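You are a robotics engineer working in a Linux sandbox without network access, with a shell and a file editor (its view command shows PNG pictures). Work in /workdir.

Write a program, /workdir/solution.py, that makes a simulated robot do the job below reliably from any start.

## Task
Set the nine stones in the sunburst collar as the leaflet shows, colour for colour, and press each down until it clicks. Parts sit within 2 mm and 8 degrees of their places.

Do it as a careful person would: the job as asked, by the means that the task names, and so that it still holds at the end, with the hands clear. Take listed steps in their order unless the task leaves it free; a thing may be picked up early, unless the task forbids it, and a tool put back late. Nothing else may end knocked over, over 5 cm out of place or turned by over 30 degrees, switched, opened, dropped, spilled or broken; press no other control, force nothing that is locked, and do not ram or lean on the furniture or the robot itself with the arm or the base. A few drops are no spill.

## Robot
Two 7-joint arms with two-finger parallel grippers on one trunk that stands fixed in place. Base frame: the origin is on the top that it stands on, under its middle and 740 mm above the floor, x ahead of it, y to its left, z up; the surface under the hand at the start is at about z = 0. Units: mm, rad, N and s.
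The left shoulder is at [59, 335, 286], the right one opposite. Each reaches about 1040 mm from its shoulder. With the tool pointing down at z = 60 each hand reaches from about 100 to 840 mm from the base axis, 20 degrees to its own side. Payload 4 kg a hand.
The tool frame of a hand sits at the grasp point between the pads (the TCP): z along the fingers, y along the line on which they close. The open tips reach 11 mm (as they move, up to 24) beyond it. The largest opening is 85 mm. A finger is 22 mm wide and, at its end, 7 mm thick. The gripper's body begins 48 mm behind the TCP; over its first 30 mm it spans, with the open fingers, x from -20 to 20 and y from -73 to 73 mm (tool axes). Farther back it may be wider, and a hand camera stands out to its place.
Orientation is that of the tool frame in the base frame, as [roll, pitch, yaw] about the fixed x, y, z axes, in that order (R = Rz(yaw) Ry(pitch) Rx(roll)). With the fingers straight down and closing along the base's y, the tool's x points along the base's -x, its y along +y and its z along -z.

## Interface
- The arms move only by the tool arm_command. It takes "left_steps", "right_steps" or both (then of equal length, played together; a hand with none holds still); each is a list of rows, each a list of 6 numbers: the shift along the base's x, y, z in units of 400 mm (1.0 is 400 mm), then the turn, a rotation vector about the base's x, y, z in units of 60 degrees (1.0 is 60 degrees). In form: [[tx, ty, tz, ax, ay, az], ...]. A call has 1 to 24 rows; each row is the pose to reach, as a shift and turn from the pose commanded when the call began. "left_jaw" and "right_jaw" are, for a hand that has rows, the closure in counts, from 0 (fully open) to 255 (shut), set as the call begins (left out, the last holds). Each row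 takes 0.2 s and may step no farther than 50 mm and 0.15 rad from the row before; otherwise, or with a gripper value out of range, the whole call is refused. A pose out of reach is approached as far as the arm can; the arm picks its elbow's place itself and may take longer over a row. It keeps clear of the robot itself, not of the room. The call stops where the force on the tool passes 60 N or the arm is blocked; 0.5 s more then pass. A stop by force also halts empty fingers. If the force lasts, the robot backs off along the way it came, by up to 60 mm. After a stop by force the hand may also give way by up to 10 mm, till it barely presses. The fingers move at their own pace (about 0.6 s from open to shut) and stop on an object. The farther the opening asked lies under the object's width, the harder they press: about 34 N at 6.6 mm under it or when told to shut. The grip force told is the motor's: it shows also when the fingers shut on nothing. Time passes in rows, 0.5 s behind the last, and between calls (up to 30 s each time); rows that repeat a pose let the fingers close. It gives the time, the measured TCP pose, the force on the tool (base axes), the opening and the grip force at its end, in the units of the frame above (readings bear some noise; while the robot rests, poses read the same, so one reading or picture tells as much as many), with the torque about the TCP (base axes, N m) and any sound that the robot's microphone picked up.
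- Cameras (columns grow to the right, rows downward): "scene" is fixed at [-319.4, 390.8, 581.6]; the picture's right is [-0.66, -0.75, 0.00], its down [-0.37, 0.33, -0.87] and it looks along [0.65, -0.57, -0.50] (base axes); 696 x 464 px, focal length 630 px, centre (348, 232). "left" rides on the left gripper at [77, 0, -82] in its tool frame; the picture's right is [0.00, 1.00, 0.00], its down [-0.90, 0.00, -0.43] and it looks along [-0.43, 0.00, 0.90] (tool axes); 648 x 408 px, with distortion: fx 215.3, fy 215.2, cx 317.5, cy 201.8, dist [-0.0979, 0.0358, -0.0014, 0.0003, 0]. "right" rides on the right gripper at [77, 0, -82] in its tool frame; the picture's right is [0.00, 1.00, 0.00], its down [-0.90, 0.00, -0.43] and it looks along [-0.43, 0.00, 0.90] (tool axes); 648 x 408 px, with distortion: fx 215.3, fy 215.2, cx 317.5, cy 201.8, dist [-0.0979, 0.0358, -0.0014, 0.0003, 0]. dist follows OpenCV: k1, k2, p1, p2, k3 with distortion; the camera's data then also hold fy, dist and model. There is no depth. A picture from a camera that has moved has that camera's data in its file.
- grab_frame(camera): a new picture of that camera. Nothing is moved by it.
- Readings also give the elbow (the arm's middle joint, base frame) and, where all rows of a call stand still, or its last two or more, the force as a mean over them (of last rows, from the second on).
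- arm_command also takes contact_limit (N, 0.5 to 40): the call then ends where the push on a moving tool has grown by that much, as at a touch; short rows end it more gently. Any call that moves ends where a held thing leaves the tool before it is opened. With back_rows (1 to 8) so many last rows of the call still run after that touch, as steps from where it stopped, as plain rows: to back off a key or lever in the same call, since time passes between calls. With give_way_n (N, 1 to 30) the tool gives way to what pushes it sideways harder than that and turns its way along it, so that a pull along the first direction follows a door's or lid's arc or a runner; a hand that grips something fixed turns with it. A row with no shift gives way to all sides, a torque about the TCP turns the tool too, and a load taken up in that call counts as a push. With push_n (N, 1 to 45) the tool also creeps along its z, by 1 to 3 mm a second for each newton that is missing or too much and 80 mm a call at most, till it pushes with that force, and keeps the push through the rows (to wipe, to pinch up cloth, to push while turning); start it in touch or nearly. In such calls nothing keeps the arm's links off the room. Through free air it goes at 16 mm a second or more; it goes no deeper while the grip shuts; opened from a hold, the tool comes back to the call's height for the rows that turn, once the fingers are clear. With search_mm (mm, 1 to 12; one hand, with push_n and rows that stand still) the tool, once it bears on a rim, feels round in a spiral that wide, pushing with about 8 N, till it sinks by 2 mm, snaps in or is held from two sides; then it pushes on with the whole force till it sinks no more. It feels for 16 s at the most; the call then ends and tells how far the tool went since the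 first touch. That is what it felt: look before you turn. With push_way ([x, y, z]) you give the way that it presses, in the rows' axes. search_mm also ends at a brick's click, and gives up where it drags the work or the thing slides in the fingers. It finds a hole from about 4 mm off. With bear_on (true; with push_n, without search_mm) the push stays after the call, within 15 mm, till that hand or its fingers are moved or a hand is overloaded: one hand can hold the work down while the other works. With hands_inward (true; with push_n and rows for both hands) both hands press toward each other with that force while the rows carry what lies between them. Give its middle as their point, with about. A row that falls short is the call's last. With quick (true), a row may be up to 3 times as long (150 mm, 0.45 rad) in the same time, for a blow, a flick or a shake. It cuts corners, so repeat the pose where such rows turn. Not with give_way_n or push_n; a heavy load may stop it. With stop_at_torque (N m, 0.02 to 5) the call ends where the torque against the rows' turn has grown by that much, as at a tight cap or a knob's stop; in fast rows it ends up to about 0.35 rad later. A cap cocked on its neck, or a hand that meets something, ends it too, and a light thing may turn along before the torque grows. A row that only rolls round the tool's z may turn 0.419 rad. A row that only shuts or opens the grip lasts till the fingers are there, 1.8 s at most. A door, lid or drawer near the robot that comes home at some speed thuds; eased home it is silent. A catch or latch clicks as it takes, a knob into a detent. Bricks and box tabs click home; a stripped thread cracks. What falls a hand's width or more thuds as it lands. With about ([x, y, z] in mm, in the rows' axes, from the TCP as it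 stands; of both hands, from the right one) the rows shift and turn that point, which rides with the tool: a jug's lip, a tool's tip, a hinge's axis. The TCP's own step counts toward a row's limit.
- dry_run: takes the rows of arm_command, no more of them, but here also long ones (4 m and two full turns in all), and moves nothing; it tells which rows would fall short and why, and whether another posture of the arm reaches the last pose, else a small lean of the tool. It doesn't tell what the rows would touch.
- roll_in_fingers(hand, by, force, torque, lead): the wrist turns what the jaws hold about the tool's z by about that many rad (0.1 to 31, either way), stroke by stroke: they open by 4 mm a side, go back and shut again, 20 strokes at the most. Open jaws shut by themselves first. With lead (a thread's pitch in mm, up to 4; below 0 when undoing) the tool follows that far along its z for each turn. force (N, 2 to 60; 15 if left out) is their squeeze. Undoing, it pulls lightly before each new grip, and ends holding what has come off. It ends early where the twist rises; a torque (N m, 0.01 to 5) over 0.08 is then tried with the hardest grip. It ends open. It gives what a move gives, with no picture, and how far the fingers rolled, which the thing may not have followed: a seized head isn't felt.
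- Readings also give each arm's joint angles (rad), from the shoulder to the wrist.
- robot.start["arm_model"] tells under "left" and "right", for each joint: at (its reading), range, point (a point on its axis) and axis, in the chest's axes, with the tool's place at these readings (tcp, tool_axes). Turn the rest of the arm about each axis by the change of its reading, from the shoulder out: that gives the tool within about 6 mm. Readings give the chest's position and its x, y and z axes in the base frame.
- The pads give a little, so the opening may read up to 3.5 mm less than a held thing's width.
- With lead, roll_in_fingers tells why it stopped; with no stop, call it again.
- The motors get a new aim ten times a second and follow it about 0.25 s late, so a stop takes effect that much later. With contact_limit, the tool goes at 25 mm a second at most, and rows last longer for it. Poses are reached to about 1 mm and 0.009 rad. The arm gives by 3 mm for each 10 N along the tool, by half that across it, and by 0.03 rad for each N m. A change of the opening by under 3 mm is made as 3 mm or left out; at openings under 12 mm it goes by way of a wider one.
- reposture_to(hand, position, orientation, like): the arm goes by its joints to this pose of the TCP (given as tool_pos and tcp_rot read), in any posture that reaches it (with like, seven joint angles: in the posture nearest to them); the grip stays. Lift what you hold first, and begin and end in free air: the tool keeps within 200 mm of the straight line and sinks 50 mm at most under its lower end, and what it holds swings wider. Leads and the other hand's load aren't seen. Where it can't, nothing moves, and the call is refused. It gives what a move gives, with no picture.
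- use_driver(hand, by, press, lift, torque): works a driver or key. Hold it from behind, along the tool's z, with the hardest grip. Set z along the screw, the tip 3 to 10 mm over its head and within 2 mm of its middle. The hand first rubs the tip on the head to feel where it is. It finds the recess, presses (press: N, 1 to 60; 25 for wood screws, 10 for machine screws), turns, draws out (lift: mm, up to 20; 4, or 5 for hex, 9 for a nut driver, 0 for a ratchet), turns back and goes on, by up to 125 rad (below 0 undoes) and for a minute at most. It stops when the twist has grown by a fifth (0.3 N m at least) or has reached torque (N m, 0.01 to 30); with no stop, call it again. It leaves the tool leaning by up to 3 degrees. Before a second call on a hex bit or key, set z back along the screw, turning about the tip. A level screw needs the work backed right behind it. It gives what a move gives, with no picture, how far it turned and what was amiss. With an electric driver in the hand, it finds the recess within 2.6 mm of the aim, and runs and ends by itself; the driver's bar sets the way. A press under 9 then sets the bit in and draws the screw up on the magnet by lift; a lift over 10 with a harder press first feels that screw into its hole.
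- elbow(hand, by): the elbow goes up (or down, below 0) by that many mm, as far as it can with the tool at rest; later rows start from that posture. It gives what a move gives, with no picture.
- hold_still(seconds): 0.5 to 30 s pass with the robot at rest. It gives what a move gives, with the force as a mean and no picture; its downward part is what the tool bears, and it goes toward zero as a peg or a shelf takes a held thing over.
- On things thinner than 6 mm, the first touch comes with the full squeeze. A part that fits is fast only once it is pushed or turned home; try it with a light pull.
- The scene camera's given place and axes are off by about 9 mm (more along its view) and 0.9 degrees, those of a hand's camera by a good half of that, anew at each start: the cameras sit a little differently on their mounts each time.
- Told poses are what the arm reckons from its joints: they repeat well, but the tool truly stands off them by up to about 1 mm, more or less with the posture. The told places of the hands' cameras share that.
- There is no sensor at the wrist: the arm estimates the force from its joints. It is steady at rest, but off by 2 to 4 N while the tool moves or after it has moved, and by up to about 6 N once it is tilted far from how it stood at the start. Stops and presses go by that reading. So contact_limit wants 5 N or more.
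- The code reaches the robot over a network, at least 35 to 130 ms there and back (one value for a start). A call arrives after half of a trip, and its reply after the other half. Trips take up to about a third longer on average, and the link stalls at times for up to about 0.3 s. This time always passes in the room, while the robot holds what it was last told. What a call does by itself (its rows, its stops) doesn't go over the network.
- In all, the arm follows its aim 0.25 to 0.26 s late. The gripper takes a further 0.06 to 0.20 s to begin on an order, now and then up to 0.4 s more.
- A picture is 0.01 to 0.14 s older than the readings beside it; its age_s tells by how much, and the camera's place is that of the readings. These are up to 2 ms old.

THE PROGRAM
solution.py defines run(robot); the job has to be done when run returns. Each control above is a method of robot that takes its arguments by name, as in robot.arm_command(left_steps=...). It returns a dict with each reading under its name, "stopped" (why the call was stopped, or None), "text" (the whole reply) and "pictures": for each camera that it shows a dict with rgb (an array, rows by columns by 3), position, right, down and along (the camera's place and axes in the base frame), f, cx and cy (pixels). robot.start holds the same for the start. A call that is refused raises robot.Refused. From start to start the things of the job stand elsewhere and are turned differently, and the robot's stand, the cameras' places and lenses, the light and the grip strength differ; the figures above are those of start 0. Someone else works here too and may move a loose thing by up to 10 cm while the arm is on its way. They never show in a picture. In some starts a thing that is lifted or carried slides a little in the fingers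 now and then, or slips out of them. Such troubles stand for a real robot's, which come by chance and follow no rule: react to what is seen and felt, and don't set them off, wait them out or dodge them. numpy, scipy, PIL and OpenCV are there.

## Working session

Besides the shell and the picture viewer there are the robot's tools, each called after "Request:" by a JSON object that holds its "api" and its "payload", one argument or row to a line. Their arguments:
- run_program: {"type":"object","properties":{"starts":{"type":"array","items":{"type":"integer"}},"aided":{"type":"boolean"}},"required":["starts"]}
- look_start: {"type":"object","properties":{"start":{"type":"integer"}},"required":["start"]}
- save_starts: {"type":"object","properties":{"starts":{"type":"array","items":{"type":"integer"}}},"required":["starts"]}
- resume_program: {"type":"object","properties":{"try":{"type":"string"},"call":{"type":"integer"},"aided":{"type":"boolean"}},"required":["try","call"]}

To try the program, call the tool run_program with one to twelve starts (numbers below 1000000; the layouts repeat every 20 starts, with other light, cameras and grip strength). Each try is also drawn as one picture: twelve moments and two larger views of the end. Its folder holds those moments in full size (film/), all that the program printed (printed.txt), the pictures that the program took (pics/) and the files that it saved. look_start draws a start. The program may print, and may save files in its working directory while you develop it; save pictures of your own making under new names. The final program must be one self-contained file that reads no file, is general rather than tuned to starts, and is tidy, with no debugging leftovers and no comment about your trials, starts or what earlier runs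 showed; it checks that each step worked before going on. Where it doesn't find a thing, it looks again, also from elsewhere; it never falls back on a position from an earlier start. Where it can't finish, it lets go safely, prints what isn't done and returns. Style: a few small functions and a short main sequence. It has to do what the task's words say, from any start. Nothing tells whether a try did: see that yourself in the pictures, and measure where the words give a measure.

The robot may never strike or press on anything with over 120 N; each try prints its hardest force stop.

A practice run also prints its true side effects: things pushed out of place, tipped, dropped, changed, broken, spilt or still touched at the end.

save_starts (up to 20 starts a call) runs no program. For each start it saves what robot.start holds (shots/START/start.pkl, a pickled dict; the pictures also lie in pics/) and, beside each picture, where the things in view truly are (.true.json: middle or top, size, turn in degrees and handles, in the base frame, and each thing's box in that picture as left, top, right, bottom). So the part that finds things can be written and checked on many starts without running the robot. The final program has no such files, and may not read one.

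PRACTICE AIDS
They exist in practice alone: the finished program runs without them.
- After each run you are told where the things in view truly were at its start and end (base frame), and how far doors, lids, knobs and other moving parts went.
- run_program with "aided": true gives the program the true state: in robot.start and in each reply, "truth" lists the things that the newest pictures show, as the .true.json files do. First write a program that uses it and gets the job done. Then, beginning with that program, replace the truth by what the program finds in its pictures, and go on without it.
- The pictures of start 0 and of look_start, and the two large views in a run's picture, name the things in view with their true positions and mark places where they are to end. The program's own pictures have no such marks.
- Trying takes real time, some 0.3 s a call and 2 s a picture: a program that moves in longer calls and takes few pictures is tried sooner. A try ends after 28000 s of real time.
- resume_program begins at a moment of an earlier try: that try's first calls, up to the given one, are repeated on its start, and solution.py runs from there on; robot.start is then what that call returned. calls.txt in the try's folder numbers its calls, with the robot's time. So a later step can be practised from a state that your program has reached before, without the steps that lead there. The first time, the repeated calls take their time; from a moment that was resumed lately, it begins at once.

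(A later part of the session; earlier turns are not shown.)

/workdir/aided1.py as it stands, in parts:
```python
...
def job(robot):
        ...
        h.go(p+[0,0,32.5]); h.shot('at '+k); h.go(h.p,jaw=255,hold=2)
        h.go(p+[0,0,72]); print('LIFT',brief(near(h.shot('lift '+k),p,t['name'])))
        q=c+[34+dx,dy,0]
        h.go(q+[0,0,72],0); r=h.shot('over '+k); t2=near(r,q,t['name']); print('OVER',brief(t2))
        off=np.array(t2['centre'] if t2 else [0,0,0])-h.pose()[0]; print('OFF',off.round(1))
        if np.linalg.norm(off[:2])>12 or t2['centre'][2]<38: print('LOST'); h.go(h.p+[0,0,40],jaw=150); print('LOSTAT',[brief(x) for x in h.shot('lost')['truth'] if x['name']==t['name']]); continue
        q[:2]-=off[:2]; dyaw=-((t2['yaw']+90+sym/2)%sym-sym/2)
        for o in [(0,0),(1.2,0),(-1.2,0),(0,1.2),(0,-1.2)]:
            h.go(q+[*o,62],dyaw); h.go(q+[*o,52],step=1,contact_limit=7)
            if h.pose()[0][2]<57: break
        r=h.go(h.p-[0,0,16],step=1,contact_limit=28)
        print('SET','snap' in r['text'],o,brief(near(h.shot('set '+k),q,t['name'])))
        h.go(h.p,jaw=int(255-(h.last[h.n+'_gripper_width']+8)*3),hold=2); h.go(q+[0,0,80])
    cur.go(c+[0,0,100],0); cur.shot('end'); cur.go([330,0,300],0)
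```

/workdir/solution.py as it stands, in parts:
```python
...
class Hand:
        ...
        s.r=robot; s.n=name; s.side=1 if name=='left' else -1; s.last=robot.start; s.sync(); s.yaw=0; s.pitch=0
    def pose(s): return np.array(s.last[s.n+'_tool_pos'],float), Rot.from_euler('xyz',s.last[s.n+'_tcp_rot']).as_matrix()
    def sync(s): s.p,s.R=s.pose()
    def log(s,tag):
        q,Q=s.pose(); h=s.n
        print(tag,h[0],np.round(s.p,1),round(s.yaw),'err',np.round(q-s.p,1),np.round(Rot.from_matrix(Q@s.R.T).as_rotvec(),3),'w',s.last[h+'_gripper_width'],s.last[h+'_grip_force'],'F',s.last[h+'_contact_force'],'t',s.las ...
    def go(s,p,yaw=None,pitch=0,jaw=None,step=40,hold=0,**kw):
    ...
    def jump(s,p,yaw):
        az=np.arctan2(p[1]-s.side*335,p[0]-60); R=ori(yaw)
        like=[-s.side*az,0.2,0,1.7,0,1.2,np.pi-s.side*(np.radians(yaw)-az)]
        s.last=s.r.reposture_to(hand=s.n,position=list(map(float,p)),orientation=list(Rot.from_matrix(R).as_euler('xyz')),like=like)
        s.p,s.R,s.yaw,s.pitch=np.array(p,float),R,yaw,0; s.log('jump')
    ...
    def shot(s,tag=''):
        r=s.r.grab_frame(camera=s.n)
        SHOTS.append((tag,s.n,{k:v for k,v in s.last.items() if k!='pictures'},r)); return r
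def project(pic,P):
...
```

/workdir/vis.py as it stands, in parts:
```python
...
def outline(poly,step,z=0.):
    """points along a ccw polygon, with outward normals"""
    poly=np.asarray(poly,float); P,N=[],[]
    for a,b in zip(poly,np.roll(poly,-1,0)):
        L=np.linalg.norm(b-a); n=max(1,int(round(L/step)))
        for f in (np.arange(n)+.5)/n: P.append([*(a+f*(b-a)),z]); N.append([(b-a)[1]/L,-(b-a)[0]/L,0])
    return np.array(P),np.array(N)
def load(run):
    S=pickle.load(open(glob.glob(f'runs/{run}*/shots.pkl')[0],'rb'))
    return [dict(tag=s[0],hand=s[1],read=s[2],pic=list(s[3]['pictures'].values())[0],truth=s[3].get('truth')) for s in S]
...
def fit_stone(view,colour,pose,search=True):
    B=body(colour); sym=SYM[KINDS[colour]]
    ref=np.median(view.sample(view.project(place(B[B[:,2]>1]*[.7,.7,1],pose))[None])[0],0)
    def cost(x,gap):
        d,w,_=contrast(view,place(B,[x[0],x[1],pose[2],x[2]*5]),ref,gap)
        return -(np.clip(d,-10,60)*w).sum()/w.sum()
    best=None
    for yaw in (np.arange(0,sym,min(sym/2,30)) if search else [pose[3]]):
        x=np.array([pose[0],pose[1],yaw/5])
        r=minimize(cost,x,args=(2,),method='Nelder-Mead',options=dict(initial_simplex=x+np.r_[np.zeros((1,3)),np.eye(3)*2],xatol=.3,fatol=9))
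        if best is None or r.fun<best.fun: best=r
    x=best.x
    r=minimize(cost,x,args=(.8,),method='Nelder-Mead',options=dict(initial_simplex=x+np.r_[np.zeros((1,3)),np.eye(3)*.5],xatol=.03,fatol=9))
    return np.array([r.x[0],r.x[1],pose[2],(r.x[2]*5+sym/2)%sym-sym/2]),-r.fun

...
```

```bash
cd /workdir && cat > prog.py <<'E'
"""Sets the nine stones in the sunburst collar, in the leaflet's order, and presses each home.

Lengths are in mm and angles in degrees. A pose is [x, y, z, yaw] in the base frame.
"""
from collections import namedtuple

import cv2
import numpy as np
from scipy import ndimage
from scipy.optimize import least_squares, minimize
from scipy.spatial.transform import Rotation

Shape = namedtuple("Shape", "outline symmetry width")
Seat = namedtuple("Seat", "colour x y")
Stone = namedtuple("Stone", "colour pose")
Grip = namedtuple("Grip", "source ahead twist height")  # where taken; how it lies in the fingers

ROUND = Shape([(10.35 * np.cos(a), 10.35 * np.sin(a)) for a in np.radians(range(15, 360, 30))], 30, 20)
SQUARE = Shape([(7, -4.8), (7, 4.8), (4.8, 7), (-4.8, 7), (-7, 4.8), (-7, -4.8), (-4.8, -7), (4.8, -7)], 90, 14)
DROP = Shape([(11, 0), (1.4, 6.3), (-3.7, 7.85), (-8.7, 5.3), (-11, 0), (-8.7, -5.3), (-3.7, -7.85), (1.4, -6.3)],
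             360, 15.7)
SHAPES = {"red": ROUND, "white": SQUARE, "black": SQUARE, "purple": DROP, "teal": DROP}

# The leaflet's steps, with each seat's place in the collar (the hub lies toward +x).
SEATS = [Seat("red", 33.8, 0), Seat("white", -0.2, 0), Seat("black", 15.3, 28.5), Seat("black", 15.3, -28.5),
         Seat("purple", -15.45, 36.75), Seat("purple", -15.45, -36.75),
         Seat("teal", 15.05, 60.25), Seat("teal", -26.85, 0), Seat("teal", 15.05, -60.25)]

BLOCK = np.array([61.7, 87.3])  # half sides of the blue block that holds the collar
HUB, RECESS = np.array([33.8, 0, 0]), 80.4  # middle and radius of the block's recess
TOP, TRAY = 30.0, 4.0  # height of the block and the seats' rims; of a tray's floor
TIP, TRAVEL = 24.0, 78.0  # fingertips beyond the TCP; TCP height that clears all stones
WIDE, OPEN, SHUT = 0, 174, 255  # jaw counts
DOWN = Rotation.from_euler("y", 180, degrees=True)
TRIES = 6


class Setback(Exception):
    """A step didn't work."""


# ---------------------------------------------------------------- geometry

def turn(yaw):
    c, s = np.cos(np.radians(yaw)), np.sin(np.radians(yaw))
    return np.array([[c, -s, 0], [s, c, 0], [0, 0, 1]])


def place(points, pose):
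    return np.asarray(points, float) @ turn(pose[3]).T + pose[:3]


def wrap(angle, period):
    return (angle + period / 2) % period - period / 2


def circle(angles):
    return np.c_[np.cos(np.radians(angles)), np.sin(np.radians(angles)), np.zeros(len(angles))]


def along(polygon, step):
    """Evenly spread points on a counter-clockwise polygon, their outward normals and their lengths."""
    polygon = np.asarray(polygon, float)
    sides = np.roll(polygon, -1, axis=0) - polygon
    lengths = np.linalg.norm(sides, axis=1) + 1e-9
    counts = np.ceil(lengths / step).astype(int)
    side = np.repeat(np.arange(len(sides)), counts)
    share = np.concatenate([(np.arange(n) + 0.5) / n for n in counts])
    normals = sides[side, ::-1] * [1, -1] / lengths[side, None]
    return polygon[side] + sides[side] * share[:, None], normals, (lengths / counts)[side]


def level(points):
    return np.pad(points, ((0, 0), (0, 1)))


def descend(cost, start, stride):
    """The local minimum of a cost over [x, y, yaw] steps, and its value."""
    simplex = start + np.vstack([np.zeros(3), np.diag(stride)])
    result = minimize(cost, start, method="Nelder-Mead",
                      options={"initial_simplex": simplex, "xatol": stride[0] / 10, "fatol": np.inf})
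    return result.x, result.fun


# ---------------------------------------------------------------- seeing

class View:
    """A hand camera's picture, balanced so that the table is grey, with the hand's bulk in it."""

    def __init__(self, picture, grey, mount, bulk):
        self.picture, self.bulk = picture, bulk
        self.rgb = cv2.GaussianBlur((picture["rgb"] * (120 / grey)).astype(np.float32), (0, 0), 0.6)
        self.remount(mount)

    def remount(self, mount):
        """Corrects the told camera by a shift and a rotation vector in its own axes."""
        told = np.array([self.picture[axis] for axis in ("right", "down", "along")])
        self.eye = self.picture["position"] + mount[:3] @ told
        self.axes = Rotation.from_rotvec(mount[3:]).as_matrix().T @ told

    def project(self, points):
        lens, local = self.picture, (points - self.eye) @ self.axes.T
        x, y = np.moveaxis(local[..., :2] / np.maximum(local[..., 2:], 1), -1, 0)
        k1, k2, p1, p2, k3 = lens["dist"]
        r = np.minimum(x * x + y * y, 6)
        gain = 1 + r * (k1 + r * (k2 + r * k3))
        return np.stack([lens["f"] * (x * gain + 2 * p1 * x * y + p2 * (r + 2 * x * x)) + lens["cx"],
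                         lens["fy"] * (y * gain + 2 * p2 * x * y + p1 * (r + 2 * y * y)) + lens["cy"]], -1)

    def sample(self, pixels):
        grid = pixels.reshape(-1, pixels.shape[-2], 2).astype(np.float32)
        return cv2.remap(self.rgb, grid, None, cv2.INTER_LINEAR).reshape(*pixels.shape[:-1], 3)

    def frames(self, pixels):
        return ((pixels > 4) & (pixels < np.array(self.rgb.shape[1::-1]) - 5)).all(-1)

    def shows(self, points):
        """Which points are in the picture and not behind the hand."""
        hand, pixels = cv2.convexHull(self.project(self.bulk).astype(np.float32)), self.project(points)
        return self.frames(pixels) & [cv2.pointPolygonTest(hand, tuple(p), False) < 0 for p in pixels]

    def plan(self, middle, half, step):
        """A square of a level plane: its points and their colours."""
        offsets = np.arange(-half, half + 1, step)
        points = np.stack(np.meshgrid(offsets, offsets, [0], indexing="ij"), -1)[:, :, 0] + middle
        return points, self.sample(self.project(points))


def blueness(rgb):
    return (rgb[..., 2] - rgb[..., :2].mean(-1)) / (rgb.mean(-1) + 10)


def find_block(view):
    """The rough pose of the blue block with its half-round recess, or None."""
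    points, rgb = view.plan([300, 0, TOP], 360, 3)
    blue = np.clip(blueness(cv2.blur(rgb, (3, 3))), 0, 0.4)
    grid, matches = view.plan([0, 0, 0], 120, 3)[0], []
    for yaw in range(-180, 180, 5):
        local = grid @ turn(yaw)
        recess = (np.linalg.norm(local - HUB, axis=-1) < RECESS) & (local[..., 0] < 45)
        model = (abs(local[..., :2]) < BLOCK).all(-1) & ~recess
        _, score, _, (col, row) = cv2.minMaxLoc(cv2.matchTemplate(blue, np.float32(model), cv2.TM_CCOEFF_NORMED))
        matches.append((score, *points[row + 40, col + 40], yaw))
    score, *pose = max(matches)
    return np.array(pose, float) if score > 0.55 else None


def block_edges(view, pose, reach):
    """Points on the block's edges, the pixels where they are seen and the edges' normals there."""
    points, normals = map(level, along(BLOCK * [[1, -1], [1, 1], [-1, 1], [-1, -1]], 4)[:2])
    facing = (((view.eye - pose[:3]) @ turn(pose[3]) - points) * normals).sum(1) > -3
    rough = reach > 3
    if rough:
        points[facing, 2] = -TOP
    else:
        arc = circle(np.arange(98, 263, 3))
        points, normals = np.vstack([points[~facing], HUB + arc * RECESS]), np.vstack([normals[~facing], -arc])
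    pixels = view.project(place(points[:, None] + normals[:, None] * np.linspace(-reach, reach, 41)[:, None], pose))
    rgb, each = view.sample(pixels), np.arange(len(points))
    if rough:
        edge = ndimage.gaussian_filter1d(blueness(rgb), 1.5, axis=1, order=1).argmin(1)
        good = (blueness(rgb[each, np.maximum(edge - 4, 0)]) > 0.2) & (rgb[each, np.minimum(edge + 6, 40)].mean(1) > 40)
    else:
        edge = np.linalg.norm(ndimage.gaussian_filter1d(rgb, 2, axis=1, order=1), axis=2).argmax(1)
        good = blueness(rgb[:, :4].mean(1)) > 0.25
    good &= view.frames(pixels).all(1) & (edge > 1) & (edge < 39)
    tangents = view.project(place(points + np.cross(normals, [0, 0, 1]), pose)) - pixels[:, 20]
    across = tangents[:, ::-1] * [1, -1] / np.linalg.norm(tangents, axis=1)[:, None]
    return points[good], pixels[each, edge][good], across[good]


def calibrate(views, block):
    """The camera's mount and the block's pose that agree with all views, or None."""
    def misfit(x):
        for view, slack in zip(views, x[10:].reshape(-1, 6)):
            view.remount(x[:6] + slack)
        return np.concatenate([((view.project(place(points, x[6:10])) - pixels) * across).sum(1)
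                               for view, (points, pixels, across) in zip(views, edges)])

    start = x = np.r_[np.zeros(6), block, np.zeros(6 * len(views))]
    stiffness = np.r_[np.repeat([0.04, 15], 3), 0, 0, 10, 0, np.tile(np.repeat([3.5, 700], 3), len(views))]
    for reach in (22, 12, 5, 2, 1.5):
        edges = [block_edges(view, x[6:10], reach) for view in views]
        x = least_squares(lambda x: np.r_[misfit(x), (x - start) * stiffness], x,
                          loss="soft_l1", f_scale=reach / 5, x_scale="jac", max_nfev=15).x
        errors = abs(misfit(x))
    return (x[:6], x[6:10]) if len(errors) > 200 and np.median(errors) < 0.45 else None


def fit_collar(view, collar, seats):
    """The collar's pose from the bright rims of its empty seats; it has a little play in the block."""
    rims = []
    for seat in seats:
        points, normals, _ = along(SHAPES[seat.colour].outline, 1)
        rims.append([level(points + normals * out + [seat.x, seat.y]) for out in (1.15, 2.55)])
    rims = np.concatenate(rims, axis=1)
    rims = rims[:, view.shows(place(rims[1], collar))]

    def cost(step):
        inner, outer = view.sample(view.project(place(rims, collar + np.insert(step, 2, 0)))).mean(-1)
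        return step @ step / 3 - np.clip((inner - outer) / (inner + outer + 20), -0.1, 0.15).sum()

    start = min((np.array([x, y, 0.0]) for x in range(-2, 3) for y in range(-2, 3)), key=cost)
    return collar + np.insert(descend(cost, start, [0.5, 0.5, 0.5])[0], 2, 0)


def fit_stone(view, stone, any_yaw=False):
    """The stone moved onto its outline in the picture, and the contrast along that outline."""
    shape, (x, y, z, yaw) = SHAPES[stone.colour], stone.pose
    rings = [(1, 8), (0.55, 12)] + [(1, 0)] * (stone.colour != "white")  # white's wall looks like the tray
    body = np.array([(u * size, v * size, height) for size, height in rings for u, v in shape.outline])
    own = np.median(view.sample(view.project(place(body[body[:, 2] > 0] * [0.7, 0.7, 1], stone.pose))), axis=0)

    def cost(guess, gap):
        hull = cv2.convexHull(view.project(place(body, np.insert(guess, 2, z))).astype(np.float32))[:, 0]
        points, normals, lengths = along(hull, 0.7)
        outer, inner = np.linalg.norm(view.sample(points + gap * np.array([normals, -normals])) - own, axis=-1)
        return -np.average(np.clip(outer - inner, -10, 60), weights=lengths)

    yaws = np.arange(0, shape.symmetry, min(shape.symmetry / 2, 30)) if any_yaw else [yaw]
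    rough = min((descend(lambda g: cost(g, 2), np.array([x, y, a]), [2, 2, 10]) for a in yaws), key=lambda r: r[1])
    (x, y, yaw), value = descend(lambda g: cost(g, 0.8), rough[0], [0.5, 0.5, 2.5])
    return Stone(stone.colour, np.array([x, y, z, wrap(yaw, shape.symmetry)])), -value


def disc(outer, inner=-1):
    radius = np.hypot(*np.mgrid[-outer:outer + 1, -outer:outer + 1])
    inside = (radius <= outer) & (radius > inner)
    return np.float32(inside / inside.sum())


def stands_out(view, colour, point):
    """Whether a blob lies in plain view on even ground that isn't a bluish bead tray."""
    core, ring = (point + radius * circle(np.arange(0, 360, 6)) for radius in (4, 19))
    if not view.shows(core).all() or view.shows(ring).mean() < 0.6:
        return False
    core, ring = view.sample(view.project(core)).mean(-1), view.sample(view.project(ring[view.shows(ring)]))
    dark, bright = np.percentile(ring.mean(-1), [30, 80])
    contrast = {"white": np.median(core) > 1.13 * bright, "black": np.percentile(core, 30) < 0.6 * dark}
    return bright < 1.5 * dark and np.percentile(blueness(ring), 70) < 0.045 and contrast.get(colour, True)


def find_stones(view, middle, half, block):
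    """The loose stones around a place, spares included, with rough positions."""
    points, rgb = view.plan([*middle[:2], TRAY + 6], half, 1)
    light = rgb.mean(-1) / (cv2.medianBlur(np.uint8(np.clip(rgb.mean(-1), 0, 255)), 45) + 1.0)
    pale = np.ptp(rgb, axis=-1) < 0.2 * rgb.mean(-1) + 12
    r, g, b = np.moveaxis(rgb + 5, -1, 0)
    masks = {"red": r > 1.7 * np.maximum(g, b), "purple": (b > 1.35 * g) & (r > 1.1 * g),
             "teal": (np.minimum(g, b) > 1.3 * r) & (b > 0.8 * g), "spare": g > 1.45 * b,
             "black": pale & (light < 0.6), "white": pale & (light > 1.12)}
    stones = []
    for colour, mask in masks.items():
        score = cv2.filter2D(np.float32(mask), -1, disc(7) .copy()) - cv2.filter2D(np.float32(mask), -1, disc(19, 15))
        blobs, count = ndimage.label(score > 0.4)
        for index in range(1, count + 1):
            point = np.average(points[blobs == index], axis=0, weights=score[blobs == index] - 0.39)
            local = (point - block[:3]) @ turn(block[3])
            on_block = (abs(local[:2]) < BLOCK + [30, 0]).all()
            if not on_block and point[0] < block[0] + 170 and stands_out(view, colour, point):
                stones.append(Stone(colour, np.array([*point[:2], TRAY, 0])))
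    return stones


# ---------------------------------------------------------------- moving

def attitude(yaw, pitch=0):
    return Rotation.from_euler("ZY", [yaw, pitch], degrees=True) * DOWN


class Hand:
    """One arm. Rows count from the commanded pose, so that pose is tracked as the aim."""

    def __init__(self, robot, name):
        self.robot, self.name, self.side = robot, name, 1 if name == "left" else -1
        self.read(robot.start)
        self.aim, self.aim_turn = self.position, self.rotation
        self.mount, self.grey = np.zeros(6), None
        self.block = self.collar = self.touch_level = None
        self.clicked, self.tried = False, []

    def read(self, reply):
        self.position = np.array(reply[self.name + "_tool_pos"], float)
        self.rotation = Rotation.from_euler("xyz", reply[self.name + "_tcp_rot"])
        self.width = reply[self.name + "_gripper_width"]

    def angles(self, rotation):
        """Yaw, within the wrist's range, and pitch."""
        yaw, pitch, _ = (rotation * DOWN.inv()).as_euler("ZYX", degrees=True)
        return np.array([wrap(yaw - 80 * self.side, 360) + 80 * self.side, pitch])

    def move(self, target, yaw=None, pitch=0, jaw=None, step=40, limit=None):
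        """Goes straight to a pose. With a force limit, tells whether a touch ended the move."""
        start, origin = self.angles(self.aim_turn), self.aim
        shift, swing = np.asarray(target[:3]) - origin, [start[0] if yaw is None else yaw, pitch] - start
        count = int(max(np.linalg.norm(shift) / step, np.linalg.norm(swing) / 8)) + 1
        if count > 21:
            return (self.move(origin + shift / 2, *(start + swing / 2), jaw, step, limit)
                    or self.move(origin + shift, *(start + swing), jaw, step, limit))
        turns = [attitude(*(start + swing * (i + 1) / count)) for i in range(count)]
        order = {self.name + "_steps": [[*(shift * (i + 1) / count / 400),
                                         *(row * self.aim_turn.inv()).as_rotvec(degrees=True) / 60]
                                        for i, row in enumerate(turns)]}
        if jaw is not None:
            order[self.name + "_jaw"] = int(jaw)
        if limit:
            order["contact_limit"] = limit
        reply = self.robot.arm_command(**order)
        self.read(reply)
        self.clicked |= "snap" in str(reply.get("heard"))
        touched = bool(limit) and "as was asked" in str(reply["stopped"])
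        done = (self.position - origin) @ shift / (shift @ shift) if touched else 1
        self.aim, self.aim_turn = origin + shift * done, turns[-1]
        if not touched:
            self.settle(reply["stopped"])
        return touched

    def settle(self, stopped):
        """Draws the aim toward the measured pose, and all the way where a move fell short."""
        slip, twist = self.position - self.aim, (self.rotation * self.aim_turn.inv()).as_rotvec()
        missed = stopped or np.linalg.norm(slip) > 4 or np.linalg.norm(twist) > 0.04
        share = 1 if missed else 0.2
        self.aim, self.aim_turn = self.aim + slip * share, Rotation.from_rotvec(twist * share) * self.aim_turn
        if missed:
            raise Setback(stopped or f"the {self.name} arm fell short")

    def to_height(self, z, **how):
        return self.move([*self.aim[:2], z], **how)

    def fingers(self, jaw):
        self.move(self.aim, jaw=jaw)

    def reaches(self, pose):
        """Whether the level hand gets over a pose and down to it."""
        swing = pose[3] - self.angles(self.aim_turn)[0]
        over = np.r_[([*pose[:2], TRAVEL] - self.aim) / 400, 0, 0, swing / 60]
        rows = [over * share for share in np.arange(1, 13) / 12] + [over - [0, 0, (TRAVEL - TIP - pose[2]) / 400, 0, 0, 0]]
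        return "short" not in self.robot.dry_run(**{self.name + "_steps": np.array(rows).tolist()})["text"]

    def look(self):
        picture = self.robot.grab_frame(camera=self.name)["pictures"][self.name]
        if self.grey is None:
            self.grey = np.median(picture["rgb"][:200].reshape(-1, 3), axis=0)
        half = self.width / 2
        bulk = [(x, y * side, z) for x, y, z in ((13, half + 10, 30), (20, half + 30, -20), (30, 75, -50))
                for side in (-1, 1)]
        return View(picture, self.grey, self.mount, self.rotation.apply(bulk) + self.position)

    def unfold(self):
        """Takes up the resting pose beside the work, in a posture that leaves the wrist room to turn."""
        self.move([330, self.aim[1], 340])
        rest, turned = np.array([260.0, 480 * self.side, 320]), attitude(90 * self.side)
        self.read(self.robot.reposture_to(hand=self.name, position=rest.tolist(), like=[-0.63, 0.2, 0, 1.7, 0, 1.2, 2.2],
                                          orientation=turned.as_euler("xyz").tolist()))
        self.aim, self.aim_turn = rest, turned
        self.settle(None)

    def enter(self):
        self.move([330, 0, 300], 0)

    def leave(self):
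        self.enter()
        self.move([260, 480 * self.side, 320], 90 * self.side)


# ---------------------------------------------------------------- the steps

def measure_block(hand):
    """Finds the block, calibrates the hand's camera on it and feels the height of its top."""
    for x, y, z in ((300, 0, 180), (330, 60, 220), (260, -60, 220), (300, 0, 260)):
        hand.move([x, y, z], 0, 20, jaw=WIDE)
        block = find_block(hand.look())
        if block is None:
            continue
        views = []
        for yaw, pitch, height in ((160, 0, 90), (80, 0, 90), (0, 22, 110), (0, 0, 100)):
            hand.move([*block[:2], height], yaw * hand.side, pitch)
            views.append(hand.look())
        fit = calibrate(views, block)
        if fit:
            hand.mount, hand.block = fit
            hand.collar = hand.block.copy()
            hand.move(place([BLOCK[0] - 3, 0, TIP + 10], hand.block), hand.block[3], jaw=OPEN)
            touched = hand.to_height(TOP + TIP - 8, step=1, limit=7)
            hand.touch_level = hand.position[2]
            hand.to_height(TRAVEL)
            if touched and abs(hand.touch_level - TOP - TIP) < 5:
                return
        hand.mount = np.zeros(6)
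    raise Setback("the collar wasn't found")


def survey(hand, ahead=100, aside=190):
    """The stones on the far side of the block, which is the side that this arm reaches best."""
    spot = hand.block[:3] + [ahead, -aside * hand.side, 140]
    hand.move(spot, 0, 20, jaw=OPEN)
    view = hand.look()
    found = find_stones(view, spot - [100, 0, 0], 220, hand.block)
    return [fit_stone(view, stone, True)[0] if stone.colour in SHAPES else stone for stone in found]


def plan_grip(hand, stone, stones):
    """The handiest reachable yaw at which the open fingers straddle only this stone."""
    def cost(yaw):
        near = [abs((other.pose - stone.pose)[:3] @ turn(yaw)) for other in stones]
        crowded = sum(x < 21 and 4 < y < 31 for x, y, _ in near)
        repeats = sum(np.linalg.norm(tried - [*stone.pose[:3], yaw]) < 15 for tried in hand.tried)
        return abs(yaw) + 300 * crowded + 100 * repeats

    yaws = stone.pose[3] + np.arange(-360, 361, min(SHAPES[stone.colour].symmetry, 180))
    for yaw in sorted(yaws[abs(yaws - 80 * hand.side) < 170], key=cost):
        if hand.reaches([*stone.pose[:3], yaw]):
            return yaw
    raise Setback(f"the {stone.colour} stone is out of reach")


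def approach(hand, stone, stones):
    """Hovers over the stone until a close look agrees with the hand's pose."""
    hand.to_height(max(hand.aim[2], TRAVEL), jaw=OPEN)
    yaw = plan_grip(hand, stone, stones)
    for _ in range(4):
        hand.move([*stone.pose[:2], TRAVEL], yaw)
        view, last = hand.look(), np.array([*stone.pose[:3], yaw])
        stones = find_stones(view, stone.pose, 130, hand.block)
        alike = [other for other in stones if other.colour == stone.colour]
        if not alike:
            break
        nearest = min(alike, key=lambda other: np.linalg.norm((other.pose - last)[:2]))
        stone, contrast = fit_stone(view, nearest, True)
        yaw = plan_grip(hand, stone, [other for other in stones if other is not nearest])
        if contrast > 10 and np.linalg.norm((stone.pose - last)[:2]) < 6 and abs(yaw - last[3]) < 16:
            return stone, yaw, view
    raise Setback(f"the {stone.colour} stone isn't where it was seen")


def holds(hand, colour):
    return abs(hand.width - SHAPES[colour].width) < 1.5


def pick(hand, stone, stones):
    """Feels for the floor beside the stone, and grips it just high enough to clear a seat's rim."""
    stone, yaw, view = approach(hand, stone, stones)
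    hand.tried.append(np.array([*stone.pose[:3], yaw]))
    hand.move([*stone.pose[:2], stone.pose[2] + TIP + 17], yaw)
    hand.to_height(stone.pose[2] + TIP - 10, step=1.5, limit=7)
    contact = hand.position[2]
    floor = TOP + contact - hand.touch_level
    if floor > stone.pose[2] + 3:
        raise Setback("something is under the fingers")
    stone, _ = fit_stone(view, Stone(stone.colour, np.array([*stone.pose[:2], floor, stone.pose[3]])))
    hand.to_height(contact + 4.3)
    again, contrast = fit_stone(hand.look(), stone)
    if contrast < 8 or np.linalg.norm((again.pose - stone.pose)[:2]) > 2:
        raise Setback(f"the {stone.colour} stone has moved")
    hand.fingers(SHUT)
    yaw = hand.angles(hand.rotation)[0]
    grip = Grip(np.array([*hand.position, yaw]), ((stone.pose[:3] - hand.position) @ turn(yaw))[0],
                stone.pose[3] - yaw, hand.position[2] - contact)
    hand.to_height(TRAVEL)
    if not holds(hand, stone.colour):
        raise Setback(f"the {stone.colour} stone isn't held squarely")
    return grip


def feel_in(hand, seat, grip, empty):
    """Lowers the held stone on its seat, and around it, until it sinks below the rim."""
    shape = SHAPES[seat.colour]
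    twist = wrap(grip.twist, min(shape.symmetry, 180)) if shape is DROP else 0
    yaw = hand.collar[3] - twist + 180 * hand.side * (shape is DROP and abs(wrap(grip.twist, 360)) > 90)
    hand.move(place([25, 0, TRAVEL - TOP], [*place([seat.x, seat.y, 0], hand.collar), yaw]), yaw)
    hand.collar = fit_collar(hand.look(), hand.collar, empty)
    middle = place([seat.x, seat.y, 0], hand.collar) - turn(yaw) @ [grip.ahead, 0, 0]
    rim = hand.touch_level + grip.height
    hand.move([*middle[:2], TRAVEL - 6])
    for offset in [np.zeros(3), *1.3 * circle([0, 180, 90, 270]), *2.2 * circle([45, 225, 135, 315])]:
        if not holds(hand, seat.colour):
            raise Setback(f"the {seat.colour} stone has slipped")
        hand.move([*(middle + offset)[:2], rim + 3])
        hand.to_height(rim - 6, step=1, limit=7)
        if hand.clicked or hand.position[2] < rim - 1.2:
            return
        hand.to_height(rim + 3)
    raise Setback(f"the {seat.colour} stone doesn't find its seat")


def let_go(hand):
    hand.fingers(SHUT - 3 * (hand.width + 7))
    hand.to_height(TRAVEL)


def press_home(hand, seat):
    """Presses the stone until it clicks: first in the grip, then with the shut fingertips."""
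    if not hand.clicked:
        hand.to_height(hand.aim[2] - 16, step=1, limit=28)
    let_go(hand)
    for limit in (30, 40, 40):
        if hand.clicked:
            return
        hand.move(place([seat.x, seat.y, TIP + 15], hand.collar), jaw=SHUT)
        hand.to_height(TOP + TIP - 10, step=1.5, limit=limit)
        hand.to_height(TRAVEL)
    if not hand.clicked:
        raise Setback(f"the {seat.colour} stone doesn't click")


def put_back(hand, grip):
    hand.to_height(TRAVEL)
    if hand.width > 5:
        hand.move([*grip.source[:2], TRAVEL], grip.source[3])
        hand.to_height(grip.source[2] + 14)
        hand.to_height(grip.source[2] - 6, step=1.5, limit=7)
        let_go(hand)


class Bench:
    """Both hands, of which one works at a time, and the stones that they have seen."""

    def __init__(self, robot):
        self.hands, self.active = [Hand(robot, "left"), Hand(robot, "right")], None
        self.stones, self.empty = {}, list(SEATS)

    def use(self, hand):
        if hand is not self.active:
            if self.active:
                self.active.leave()
            self.active = hand
            hand.enter()
        return hand

    def prepare(self):
        for hand in self.hands:
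            hand.unfold()
        for hand in self.hands:
            measure_block(self.use(hand))
            self.stones[hand] = survey(hand)

    def choose(self, colour):
        """A stone of this colour and the hand for it; looks again, from several places, if none is known."""
        hands = sorted(self.hands, key=lambda hand: hand is not self.active)
        spots = [(100, 190), (40, 260), (60, 110)]
        for looker, spot in [(None, None)] + [(hand, spot) for hand in hands for spot in spots]:
            if looker:
                self.stones[looker] = survey(self.use(looker), *spot)
            for hand in hands:
                for index, stone in enumerate(self.stones[hand]):
                    if stone.colour == colour:
                        return self.use(hand), self.stones[hand].pop(index)
        raise Setback(f"no {colour} stone was found")

    def fill(self, seat):
        hand, stone = self.choose(seat.colour)
        grip = pick(hand, stone, self.stones[hand])
        hand.clicked = False
        try:
            feel_in(hand, seat, grip, self.empty)
        except Setback:
            put_back(hand, grip)
            raise
        press_home(hand, seat)
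        self.empty.remove(seat)

    def clear(self):
        """Opens the working hand and lifts it clear."""
        if self.active.aim[2] < TRAVEL - 3:
            let_go(self.active)


def run(robot):
    bench = Bench(robot)
    bench.prepare()
    for seat in SEATS:
        for _ in range(TRIES):
            try:
                bench.fill(seat)
                break
            except Setback as setback:
                print("Setback:", setback)
                bench.clear()
    bench.active.enter()
    for seat in bench.empty:
        print(f"Not done: the {seat.colour} stone at ({seat.x}, {seat.y}) of the collar.")
E
sed -i 's/disc(7) .copy()/disc(7)/' prog.py
cat > dbg.py <<'E'


# ======== development harness (not part of the final program)
import pickle, builtins, traceback, time
_LOG = open('log.txt', 'w'); _REC = []; _ST = {'last': None}
def log(*a): builtins.print(*a, file=_LOG, flush=True)
def print(*a): builtins.print(*a); log('PRINT', *a)
def _fmt(x):
    if isinstance(x, Hand): return x.name
    if isinstance(x, View): return 'view%d' % x.picture['n']
    if isinstance(x, (tuple, list)): return '(' + ' '.join(_fmt(v) for v in x[:9]) + ')'
    if isinstance(x, np.ndarray): return '[' + ' '.join('%.2f' % v if abs(v) > .05 else '%.3f' % v for v in x.ravel()[:8]) + ']'
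    if isinstance(x, float): return '%.2f' % x
    return str(x)
def _trace(name):
    f = globals()[name]
    def g(*a, **k):
        try: r = f(*a, **k)
        except Setback as e:
            log('#', name, 'SETBACK', e); raise
        log('#', name, _fmt(a)[:110], '->', _fmt(r)); _REC.append((name, [x for x in a if not isinstance(x, (Hand, View, list))], r if name not in ('approach',) else r[:2]))
        return r
    globals()[name] = g
for _n in TRACED: _trace(_n)
class _Robot:
    def __init__(s, robot): s.r = robot; s.start = robot.start; s.Refused = robot.Refused; s.n = 0; s.calls = 0
    def __getattr__(s, name):
        def call(**k):
            r = getattr(s.r, name)(**k); s.calls += 1
            if name == 'grab_frame':
                p = r['pictures'][k['camera']]; p['n'] = s.n; s.n += 1
                h = _ST['hands'][k['camera']]
                _REC.append(('pic', k['camera'], p, r.get('truth'), _ST['last'], h.mount, h.grey)); log(s.calls, 'pic', p['n'])
            elif name == 'dry_run':
                if 'short' in r['text']: log(s.calls, 'dry', r['text'][:150])
            else:
                h = k.get('hand') or ('left' if 'left_steps' in k else 'right'); _ST['last'] = {a: b for a, b in r.items() if a != 'pictures'}
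                R = Rotation.from_euler('xyz', r[h + '_tcp_rot']) * DOWN.inv()
                ex = [l[:60] if 'as was asked' not in l else 'TOUCH ' + l[11:18] for l in r['text'].split('\n') if not l.startswith(('t:', 'left_', 'right_', 'chest', 'truth')) and 'joints allow' not in l]
                log(s.calls, h[0], 't', r['t'], r[h + '_tool_pos'], 'yaw %.1f' % R.as_euler('ZYX', degrees=True)[0], 'w', r[h + '_gripper_width'], r[h + '_grip_force'], 'F', r[h + '_contact_force'], k.get('contact_limit', ''), k.get(h + '_jaw', ''), *ex)
                _REC.append(('move', h, k.get('contact_limit'), _ST['last']))
            return r
        return call
_init = Hand.__init__
def _init2(s, robot, name):
    _init(s, robot, name); _ST.setdefault('hands', {})[name] = s
Hand.__init__ = _init2
_run = run
def run(robot):
    try: _run(_Robot(robot))
    except BaseException:
        log(traceback.format_exc()); raise
    finally: pickle.dump(_plain(_REC), open('rec.pkl', 'wb'))
def _plain(x):
    if isinstance(x, (tuple, list)): return [_plain(v) for v in x]
    return None if isinstance(x, (Hand, View)) else x
E
cat > mk.sh <<'E'
#!/bin/bash
cd /workdir; (cat prog.py; echo; echo "TRACED='find_block calibrate fit_collar survey approach pick feel_in press_home put_back fit_stone'.split()"; cat dbg.py) > solution.py; python -c "import ast;ast.parse(open('solution.py').read())"
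E
chmod +x mk.sh; ./mk.sh
```

```text
(no output)
```

Request:
{"api": "run_program", "payload": {
  "starts": [3],
  "aided": true
}}

```text
start 3: the program ran to its end; ended at 333 s after 241 calls; force stops 0; side effects: none; picture: runs/012_start3/film.png
truly, at the start (base frame, mm): round stone middle [360.0, 166.0, 10.0], turned -108.0 degrees; square stone middle [405.0, -231.0, 10.0], turned -116.0 degrees; square stone middle [262.0, 149.0, 10.0], turned -50.0 degrees; square stone middle [305.0, -233.0, 10.0], turned -80.0 degrees; drop stone middle [305.0, -183.0, 10.0], turned -105.0 degrees; drop stone middle [304.0, 206.0, 10.0], turned -84.0 degrees; drop stone middle [355.0, -180.0, 10.0], turned -61.0 degrees; drop stone middle [356.0, -230.0, 10.0], turned -65.0 degrees; drop stone middle [254.0, 199.0, 10.0], turned -60.0 degrees; collar leaflet middle [590.0, 90.0, 133.0], turned -99.0 degrees; spare stone middle [407.0, -180.0, 10.0], turned -69.0 degrees; stone tray middle [307.0, 182.0, 5.0], turned -80.0 degrees; spare stone middle [311.0, 157.0, 10.0], turned -95.0 degrees; stone tray middle [355.0, -207.0, 5.0], turned -89.0 degrees; sunburst collar middle [311.0, -5.0, 27.0], turned -90.0 degrees; spare bead middle [365.0, -331.0, 11.0], turned -90.0 degrees
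truly, at the end (base frame, mm): round stone middle [345.0, -6.0, 33.0], turned -118.0 degrees; square stone middle [326.0, -34.0, 33.0], turned -91.0 degrees; square stone middle [311.0, -5.0, 33.0], turned -91.0 degrees; square stone middle [326.0, 23.0, 33.0], turned -92.0 degrees; drop stone middle [284.0, -5.0, 33.0], turned -90.0 degrees; drop stone middle [295.0, -42.0, 33.0], turned -89.0 degrees; drop stone middle [325.0, -65.0, 33.0], turned -91.0 degrees; drop stone middle [296.0, 32.0, 33.0], turned -92.0 degrees; drop stone middle [327.0, 55.0, 33.0], turned -93.0 degrees; charm bar middle [310.0, -492.0, 94.0], turned -90.0 degrees; sunburst collar middle [311.0, -5.0, 27.0], turned -91.0 degrees; barrel bead middle [265.0, -379.0, 10.0], turned -90.0 degrees; spare bead middle [315.0, -379.0, 10.0], turned -90.0 degrees; spare stone middle [312.0, 158.0, 10.0], turned -95.0 degrees; drum bead middle [265.0, -331.0, 12.0], turned -90.0 degrees; ring bead middle [365.0, -379.0, 8.0], turned -90.0 degrees
```

```bash
cd /workdir && grep -v '^# fit_stone' runs/012_start3/log.txt | cut -c1-170 | sed -n '14,100p'; grep -c TOUCH runs/012_start3/log.txt; grep 'SETBACK\|PRINT' runs/012_start3/log.txt
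```

```text
13 pic 3
14 l t 28.6 [312.1, -12.0, 100.2] yaw -0.0 w 85.2 0.0 F [-0.3, -0.6, 0.5]  
15 pic 4
# calibrate ((view1 view2 view3 view4) [312.00 -12.00 30.00 0.000]) -> ([6.25 -1.06 8.54 -0.008 0.001 0.011] [311.75 -4.68 30.00 -0.21])
16 l t 30.1 [370.3, -4.7, 63.8] yaw -0.2 w 26.9 0.1 F [0.0, -0.6, 1.1]  174
17 l t 33.5 [370.3, -5.5, 54.5] yaw -0.2 w 26.9 0.0 F [0.6, 0.5, 1.4] 7  TOUCH row 14 
18 l t 34.4 [370.5, -5.1, 77.7] yaw -0.2 w 26.9 0.1 F [1.0, 0.7, -0.5]  
19 l t 36.5 [411.5, -194.3, 170.3] yaw 0.1 w 26.9 0.0 F [-1.5, 2.4, -0.5]  174
20 pic 5
# survey (left) -> ((purple [353.80 -232.73 4.00 -148.21]) (teal [304.64 -183.80 4.00 -22.93]) (teal [353.97 -179.95 4.00 39.25]) (spare [405.71 -180.15 4.00 0.000]) (bla
21 l t 39.3 [330.1, 0.3, 299.6] yaw -0.1 w 26.9 0.1 F [0.5, -0.9, 1.2]  
22 l t 42.6 [259.5, 479.5, 319.7] yaw 90.0 w 26.9 0.0 F [-0.4, 0.8, 0.9]  
23 r t 46.0 [330.1, 0.2, 299.7] yaw -0.2 w 85.2 0.1 F [-0.5, -1.0, -0.5]  
24 r t 47.4 [300.0, -0.0, 179.7] yaw 0.2 w 85.2 0.0 F [-1.6, -0.1, -0.9]  0
25 pic 6
# find_block (view6) -> [531.00 54.00 30.00 -80.00]
26 r t 52.3 [530.9, 54.0, 90.1] yaw -160.2 w 85.2 0.1 F [-1.6, 0.7, 1.3]  
27 pic 7
28 r t 55.2 [531.6, 53.6, 90.5] yaw -79.8 w 85.2 0.0 F [-0.5, -0.4, -1.2]  
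29 pic 8
30 r t 58.1 [529.8, 54.4, 110.0] yaw 0.4 w 85.2 0.0 F [-0.8, -2.0, -2.0]  
31 pic 9
32 r t 59.5 [530.9, 53.4, 100.1] yaw -0.2 w 85.2 0.0 F [-0.4, 0.4, -1.3]  
33 pic 10
# calibrate ((view7 view8 view9 view10) [531.00 54.00 30.00 -80.00]) -> None
34 r t 61.8 [330.4, 59.7, 220.4] yaw -0.0 w 85.2 0.1 F [0.8, 1.3, -2.8]  0
35 pic 11
# find_block (view11) -> [309.00 -6.00 30.00 0.000]
36 r t 66.7 [308.9, -5.9, 89.5] yaw -159.9 w 85.2 0.1 F [-0.7, -1.9, 0.1]  
37 pic 12
38 r t 69.4 [309.3, -5.9, 89.7] yaw -79.7 w 85.2 0.1 F [0.5, 0.4, -0.8]  
39 pic 13
40 r t 72.3 [309.3, -5.9, 110.2] yaw 0.0 w 85.2 0.0 F [-0.1, -0.3, -2.7]  
41 pic 14
42 r t 73.6 [309.6, -5.6, 100.0] yaw -0.3 w 85.2 0.0 F [0.5, 0.1, -0.6]  
43 pic 15
# calibrate ((view12 view13 view14 view15) [309.00 -6.00 30.00 0.000]) -> ([1.53 -0.33 3.13 -0.011 -0.001 -0.006] [312.53 -4.09 30.00 -0.007])
44 r t 75.5 [370.7, -4.9, 64.0] yaw -0.2 w 27.1 0.0 F [-1.1, 0.2, -0.9]  174
45 r t 78.8 [370.7, -3.4, 54.7] yaw -0.2 w 26.9 0.0 F [-0.1, 0.3, 1.0] 7  TOUCH row 13 
46 r t 79.6 [370.8, -4.5, 78.3] yaw -0.2 w 27.1 0.1 F [0.1, -0.3, -0.8]  
47 r t 81.6 [412.2, 186.0, 170.2] yaw 0.1 w 27.1 0.1 F [-0.1, -0.9, -1.2]  174
48 pic 16
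# survey (right) -> ((red [361.29 166.37 4.00 12.14]) (purple [305.39 207.60 4.00 5.07]) (teal [255.24 200.45 4.00 42.34]) (spare [312.24 158.15 4.00 0.000]) (white [262.
49 r t 83.6 [412.7, 185.6, 170.4] yaw 0.0 w 27.1 0.1 F [-0.2, 0.8, -0.9]  174
51 r t 84.8 [360.9, 166.5, 78.2] yaw 12.0 w 27.1 0.0 F [-0.3, 0.9, -0.2]  
52 pic 17
54 r t 86.5 [361.0, 167.1, 77.5] yaw -13.4 w 27.1 0.1 F [-0.3, 0.8, -1.1]  
55 pic 18
57 r t 88.2 [361.3, 166.9, 77.5] yaw 11.4 w 27.1 0.0 F [-0.7, 0.9, -2.0]  
58 pic 19
# approach (right (red [361.29 166.37 4.00 12.14]) ((purple [305.39 207.60 4.00 5.07]) (teal [255.24 200.45 4.00 42.34])  -> ((red [361.08 166.53 4.00 9.16]) 9.16 view19)
60 r t 89.5 [360.7, 167.0, 44.9] yaw 9.2 w 27.1 0.1 F [-0.3, 0.3, 0.0]  
61 r t 93.4 [361.2, 167.3, 28.2] yaw 9.2 w 26.9 0.2 F [0.6, 0.1, 0.4] 7  TOUCH row 16 
62 r t 94.2 [361.2, 167.3, 32.3] yaw 9.2 w 27.1 0.0 F [0.2, 0.5, -2.2]  
63 pic 20
64 r t 95.3 [360.6, 166.6, 32.3] yaw 9.2 w 19.7 26.1 F [0.2, 1.4, -2.1]  255
65 r t 96.3 [360.9, 166.4, 77.7] yaw 9.2 w 19.7 26.2 F [0.4, 0.9, -0.8]  
# pick (right (red [361.29 166.37 4.00 12.14]) ((purple [305.39 207.60 4.00 5.07]) (teal [255.24 200.45 4.00 42.34])  -> ([360.60 166.60 32.30 9.20] 0.72 -4.87 4.10)
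66 r t 98.2 [371.3, -4.8, 78.3] yaw -0.0 w 19.7 26.1 F [-0.8, -0.4, -1.0]  
67 pic 21
# fit_collar (view21 [312.53 -4.09 30.00 -0.007] ((red 33.80 0) (white -0.20 0) (black 15.30 28.50) (black 15.30 -28.50) (p -> [312.03 -3.88 30.00 -0.044]
68 r t 99.1 [345.4, -3.3, 72.2] yaw 0.1 w 19.7 25.7 F [-0.1, 0.3, 0.1]  
69 r t 99.9 [345.1, -3.9, 61.6] yaw -0.0 w 19.7 25.4 F [0.9, -0.2, 0.1]  
70 r t 102.3 [345.1, -4.4, 54.9] yaw 0.1 w 19.7 25.8 F [-1.1, -0.2, 4.1] 7 
# feel_in (right (red 33.80 0) ([360.60 166.60 32.30 9.20] 0.72 -4.87 4.10) ((red 33.80 0) (white -0.20 0) (black 15.30  -> None
71 r t 105.9 [344.6, -4.7, 54.4] yaw 0.2 w 19.7 26.0 F [0.1, 0.2, 1.4] 28  heard: snap TOUCH row 15 
72 r t 107.3 [345.2, -3.6, 54.4] yaw 0.2 w 26.9 0.1 F [-1.1, -0.1, -1.0]  174
73 r t 108.1 [344.9, -4.3, 78.2] yaw 0.2 w 26.9 0.1 F [-1.1, 0.4, -1.8]  
# press_home (right (red 33.80 0)) -> None
74 r t 108.9 [344.9, -4.4, 77.9] yaw 0.2 w 26.9 0.1 F [-0.6, 0.1, -1.9]  174
76 r t 110.8 [262.0, 150.0, 77.5] yaw 40.4 w 26.9 0.0 F [0.4, -0.7, -1.3]  
77 pic 22
# approach (right (white [262.19 149.81 4.00 40.51]) ((purple [305.39 207.60 4.00 5.07]) (teal [255.24 200.45 4.00 42.34] -> ((white [262.56 150.79 4.00 37.72]) 37.72 vie
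79 r t 111.9 [263.0, 151.1, 45.2] yaw 37.8 w 26.9 0.1 F [-0.8, -0.9, -0.5]  
80 r t 115.6 [262.1, 150.8, 28.0] yaw 37.8 w 26.9 0.1 F [-0.1, 1.0, -0.2] 7  TOUCH row 16 
81 r t 116.4 [262.3, 151.0, 32.3] yaw 37.8 w 26.9 0.2 F [-1.0, -0.1, -1.9]  
82 pic 23
83 r t 117.7 [262.2, 151.0, 32.3] yaw 37.8 w 13.9 25.7 F [-1.2, 0.0, -2.1]  255
84 r t 118.7 [262.2, 150.1, 78.4] yaw 37.8 w 13.9 25.7 F [0.0, 0.0, -1.8]  
# pick (right (white [262.19 149.81 4.00 40.51]) ((purple [305.39 207.60 4.00 5.07]) (teal [255.24 200.45 4.00 42.34] -> ([262.20 151.00 32.30 37.79] 0.39 -0.74 4.30)
85 r t 120.3 [336.9, -4.4, 77.2] yaw -0.3 w 13.9 25.6 F [0.1, 0.9, -0.5]  
86 pic 24
# fit_collar (view24 [312.03 -3.88 30.00 -0.044] ((white -0.20 0) (black 15.30 28.50) (black 15.30 -28.50) (purple -15.45 3 -> [312.72 -3.84 30.00 0.09]
87 r t 121.2 [312.5, -4.1, 72.6] yaw -0.3 w 13.9 26.1 F [0.4, 0.2, -1.5]  
88 r t 122.0 [312.0, -2.9, 61.8] yaw -0.3 w 13.9 25.6 F [1.0, 0.7, -1.2]  
89 r t 124.2 [312.2, -3.8, 55.7] yaw -0.3 w 13.9 25.8 F [-0.4, -0.5, 1.1] 7  TOUCH row 8 (
# feel_in (right (white -0.20 0) ([262.20 151.00 32.30 37.79] 0.39 -0.74 4.30) ((white -0.20 0) (black 15.30 28.50) (bla -> None
26
```

View /workdir/runs/012_start3/film.png

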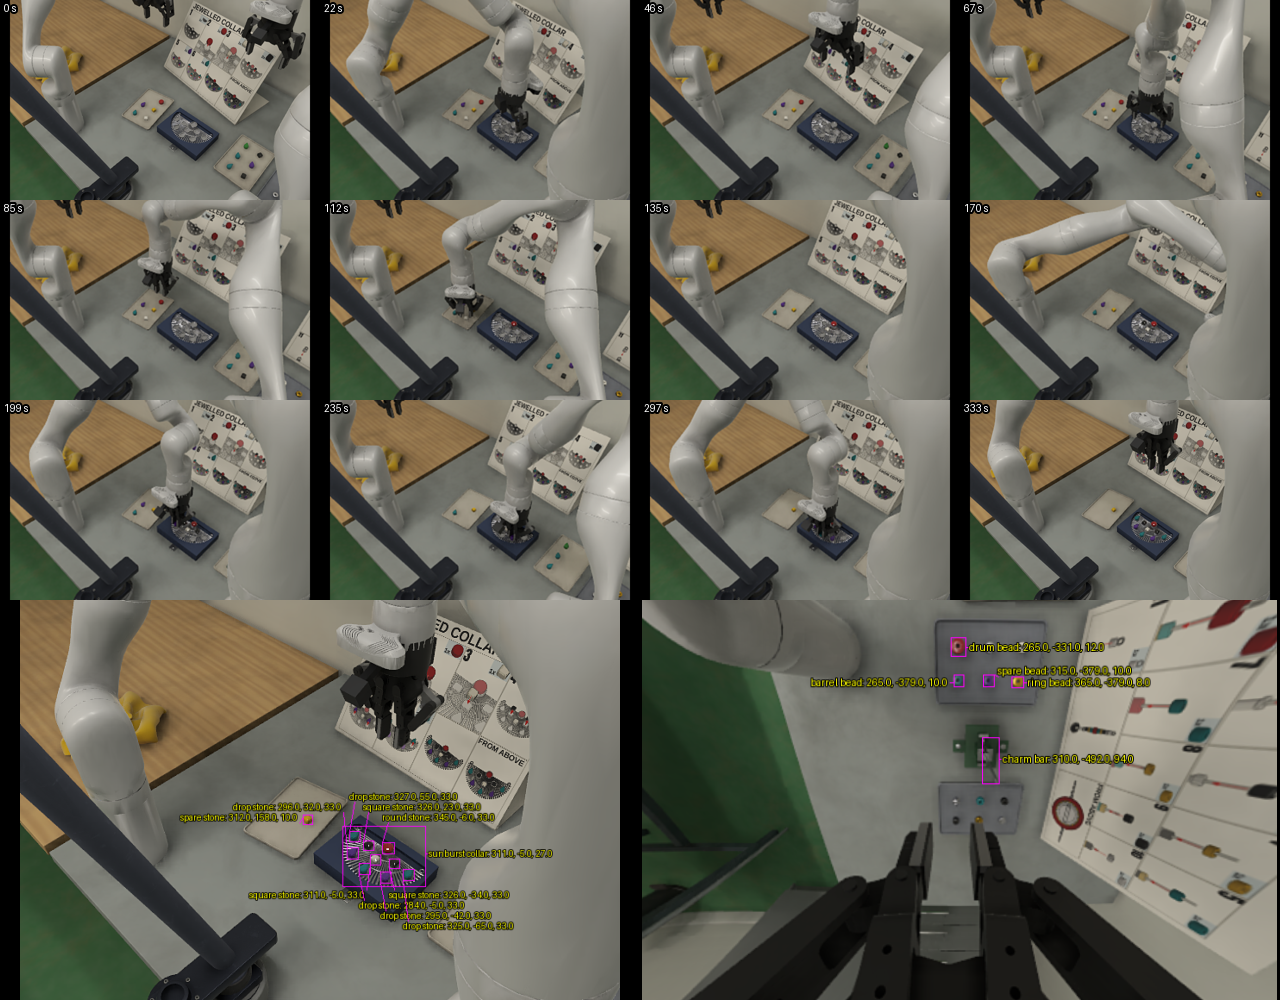

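```bash
cd /workdir && cat > off.py <<'E'
import pickle, glob, numpy as np, cv2, importlib, prog
from prog import *
np.set_printoptions(suppress=True,linewidth=200)
def rec(run): return pickle.load(open(f'runs/{run}/rec.pkl','rb'))
def view(e,mount=None):
    _,h,p,truth,last,m,grey=e
    if grey is None: grey=np.median(p['rgb'][:200].reshape(-1,3),axis=0)
    half=last[h+'_gripper_width']/2
    bulk=[(x,y*s,z) for x,y,z in ((13,half+10,30),(20,half+30,-20),(30,75,-50)) for s in(-1,1)]
    v=View(p,grey,m if mount is None else mount,Rotation.from_euler('xyz',last[h+'_tcp_rot']).apply(bulk)+last[h+'_tool_pos']); v.truth=truth; v.hand=h; v.tcp=np.array(last[h+'_tool_pos']); return v
def views(R): return [view(e) for e in R if e[0]=='pic']
def show(rows,gain=1.2,name='a'):
    w=max(len(r) for r in rows); rows=[r+[r[0]*0]*(w-len(r)) for r in rows]
    cv2.imwrite(f'v/{name}.png',np.clip(np.vstack([np.hstack(r) for r in rows])[...,::-1]*gain,0,255).astype(np.uint8))
E
python - <<'E'
from off import *
V=views(rec('012_start3')); v=V[6]
points,rgb=v.plan([300,0,TOP],360,3); blue=np.clip(blueness(cv2.blur(rgb,(3,3))),0,.4)
r,c=(531+60)//3,(54+360)//3
w=blue[r-40:r+41,c-40:c+41]; print(w.std(),w.max(),(w>0).mean())
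grid=v.plan([0,0,0],120,3)[0]
for yaw in (0,-80):
    local=grid@turn(yaw); model=(abs(local[...,:2])<BLOCK).all(-1)&~((np.linalg.norm(local-HUB,axis=-1)<RECESS)&(local[...,0]<45))
    print(yaw,cv2.minMaxLoc(cv2.matchTemplate(blue,np.float32(model),cv2.TM_CCOEFF_NORMED)))
E
```

```text
0.0 0.0 0.0
0 (-1.0, 0.885340690612793, (104, 159), (78, 83))
-80 (-0.6960119605064392, 1.0, (102, 158), (98, 157))
```

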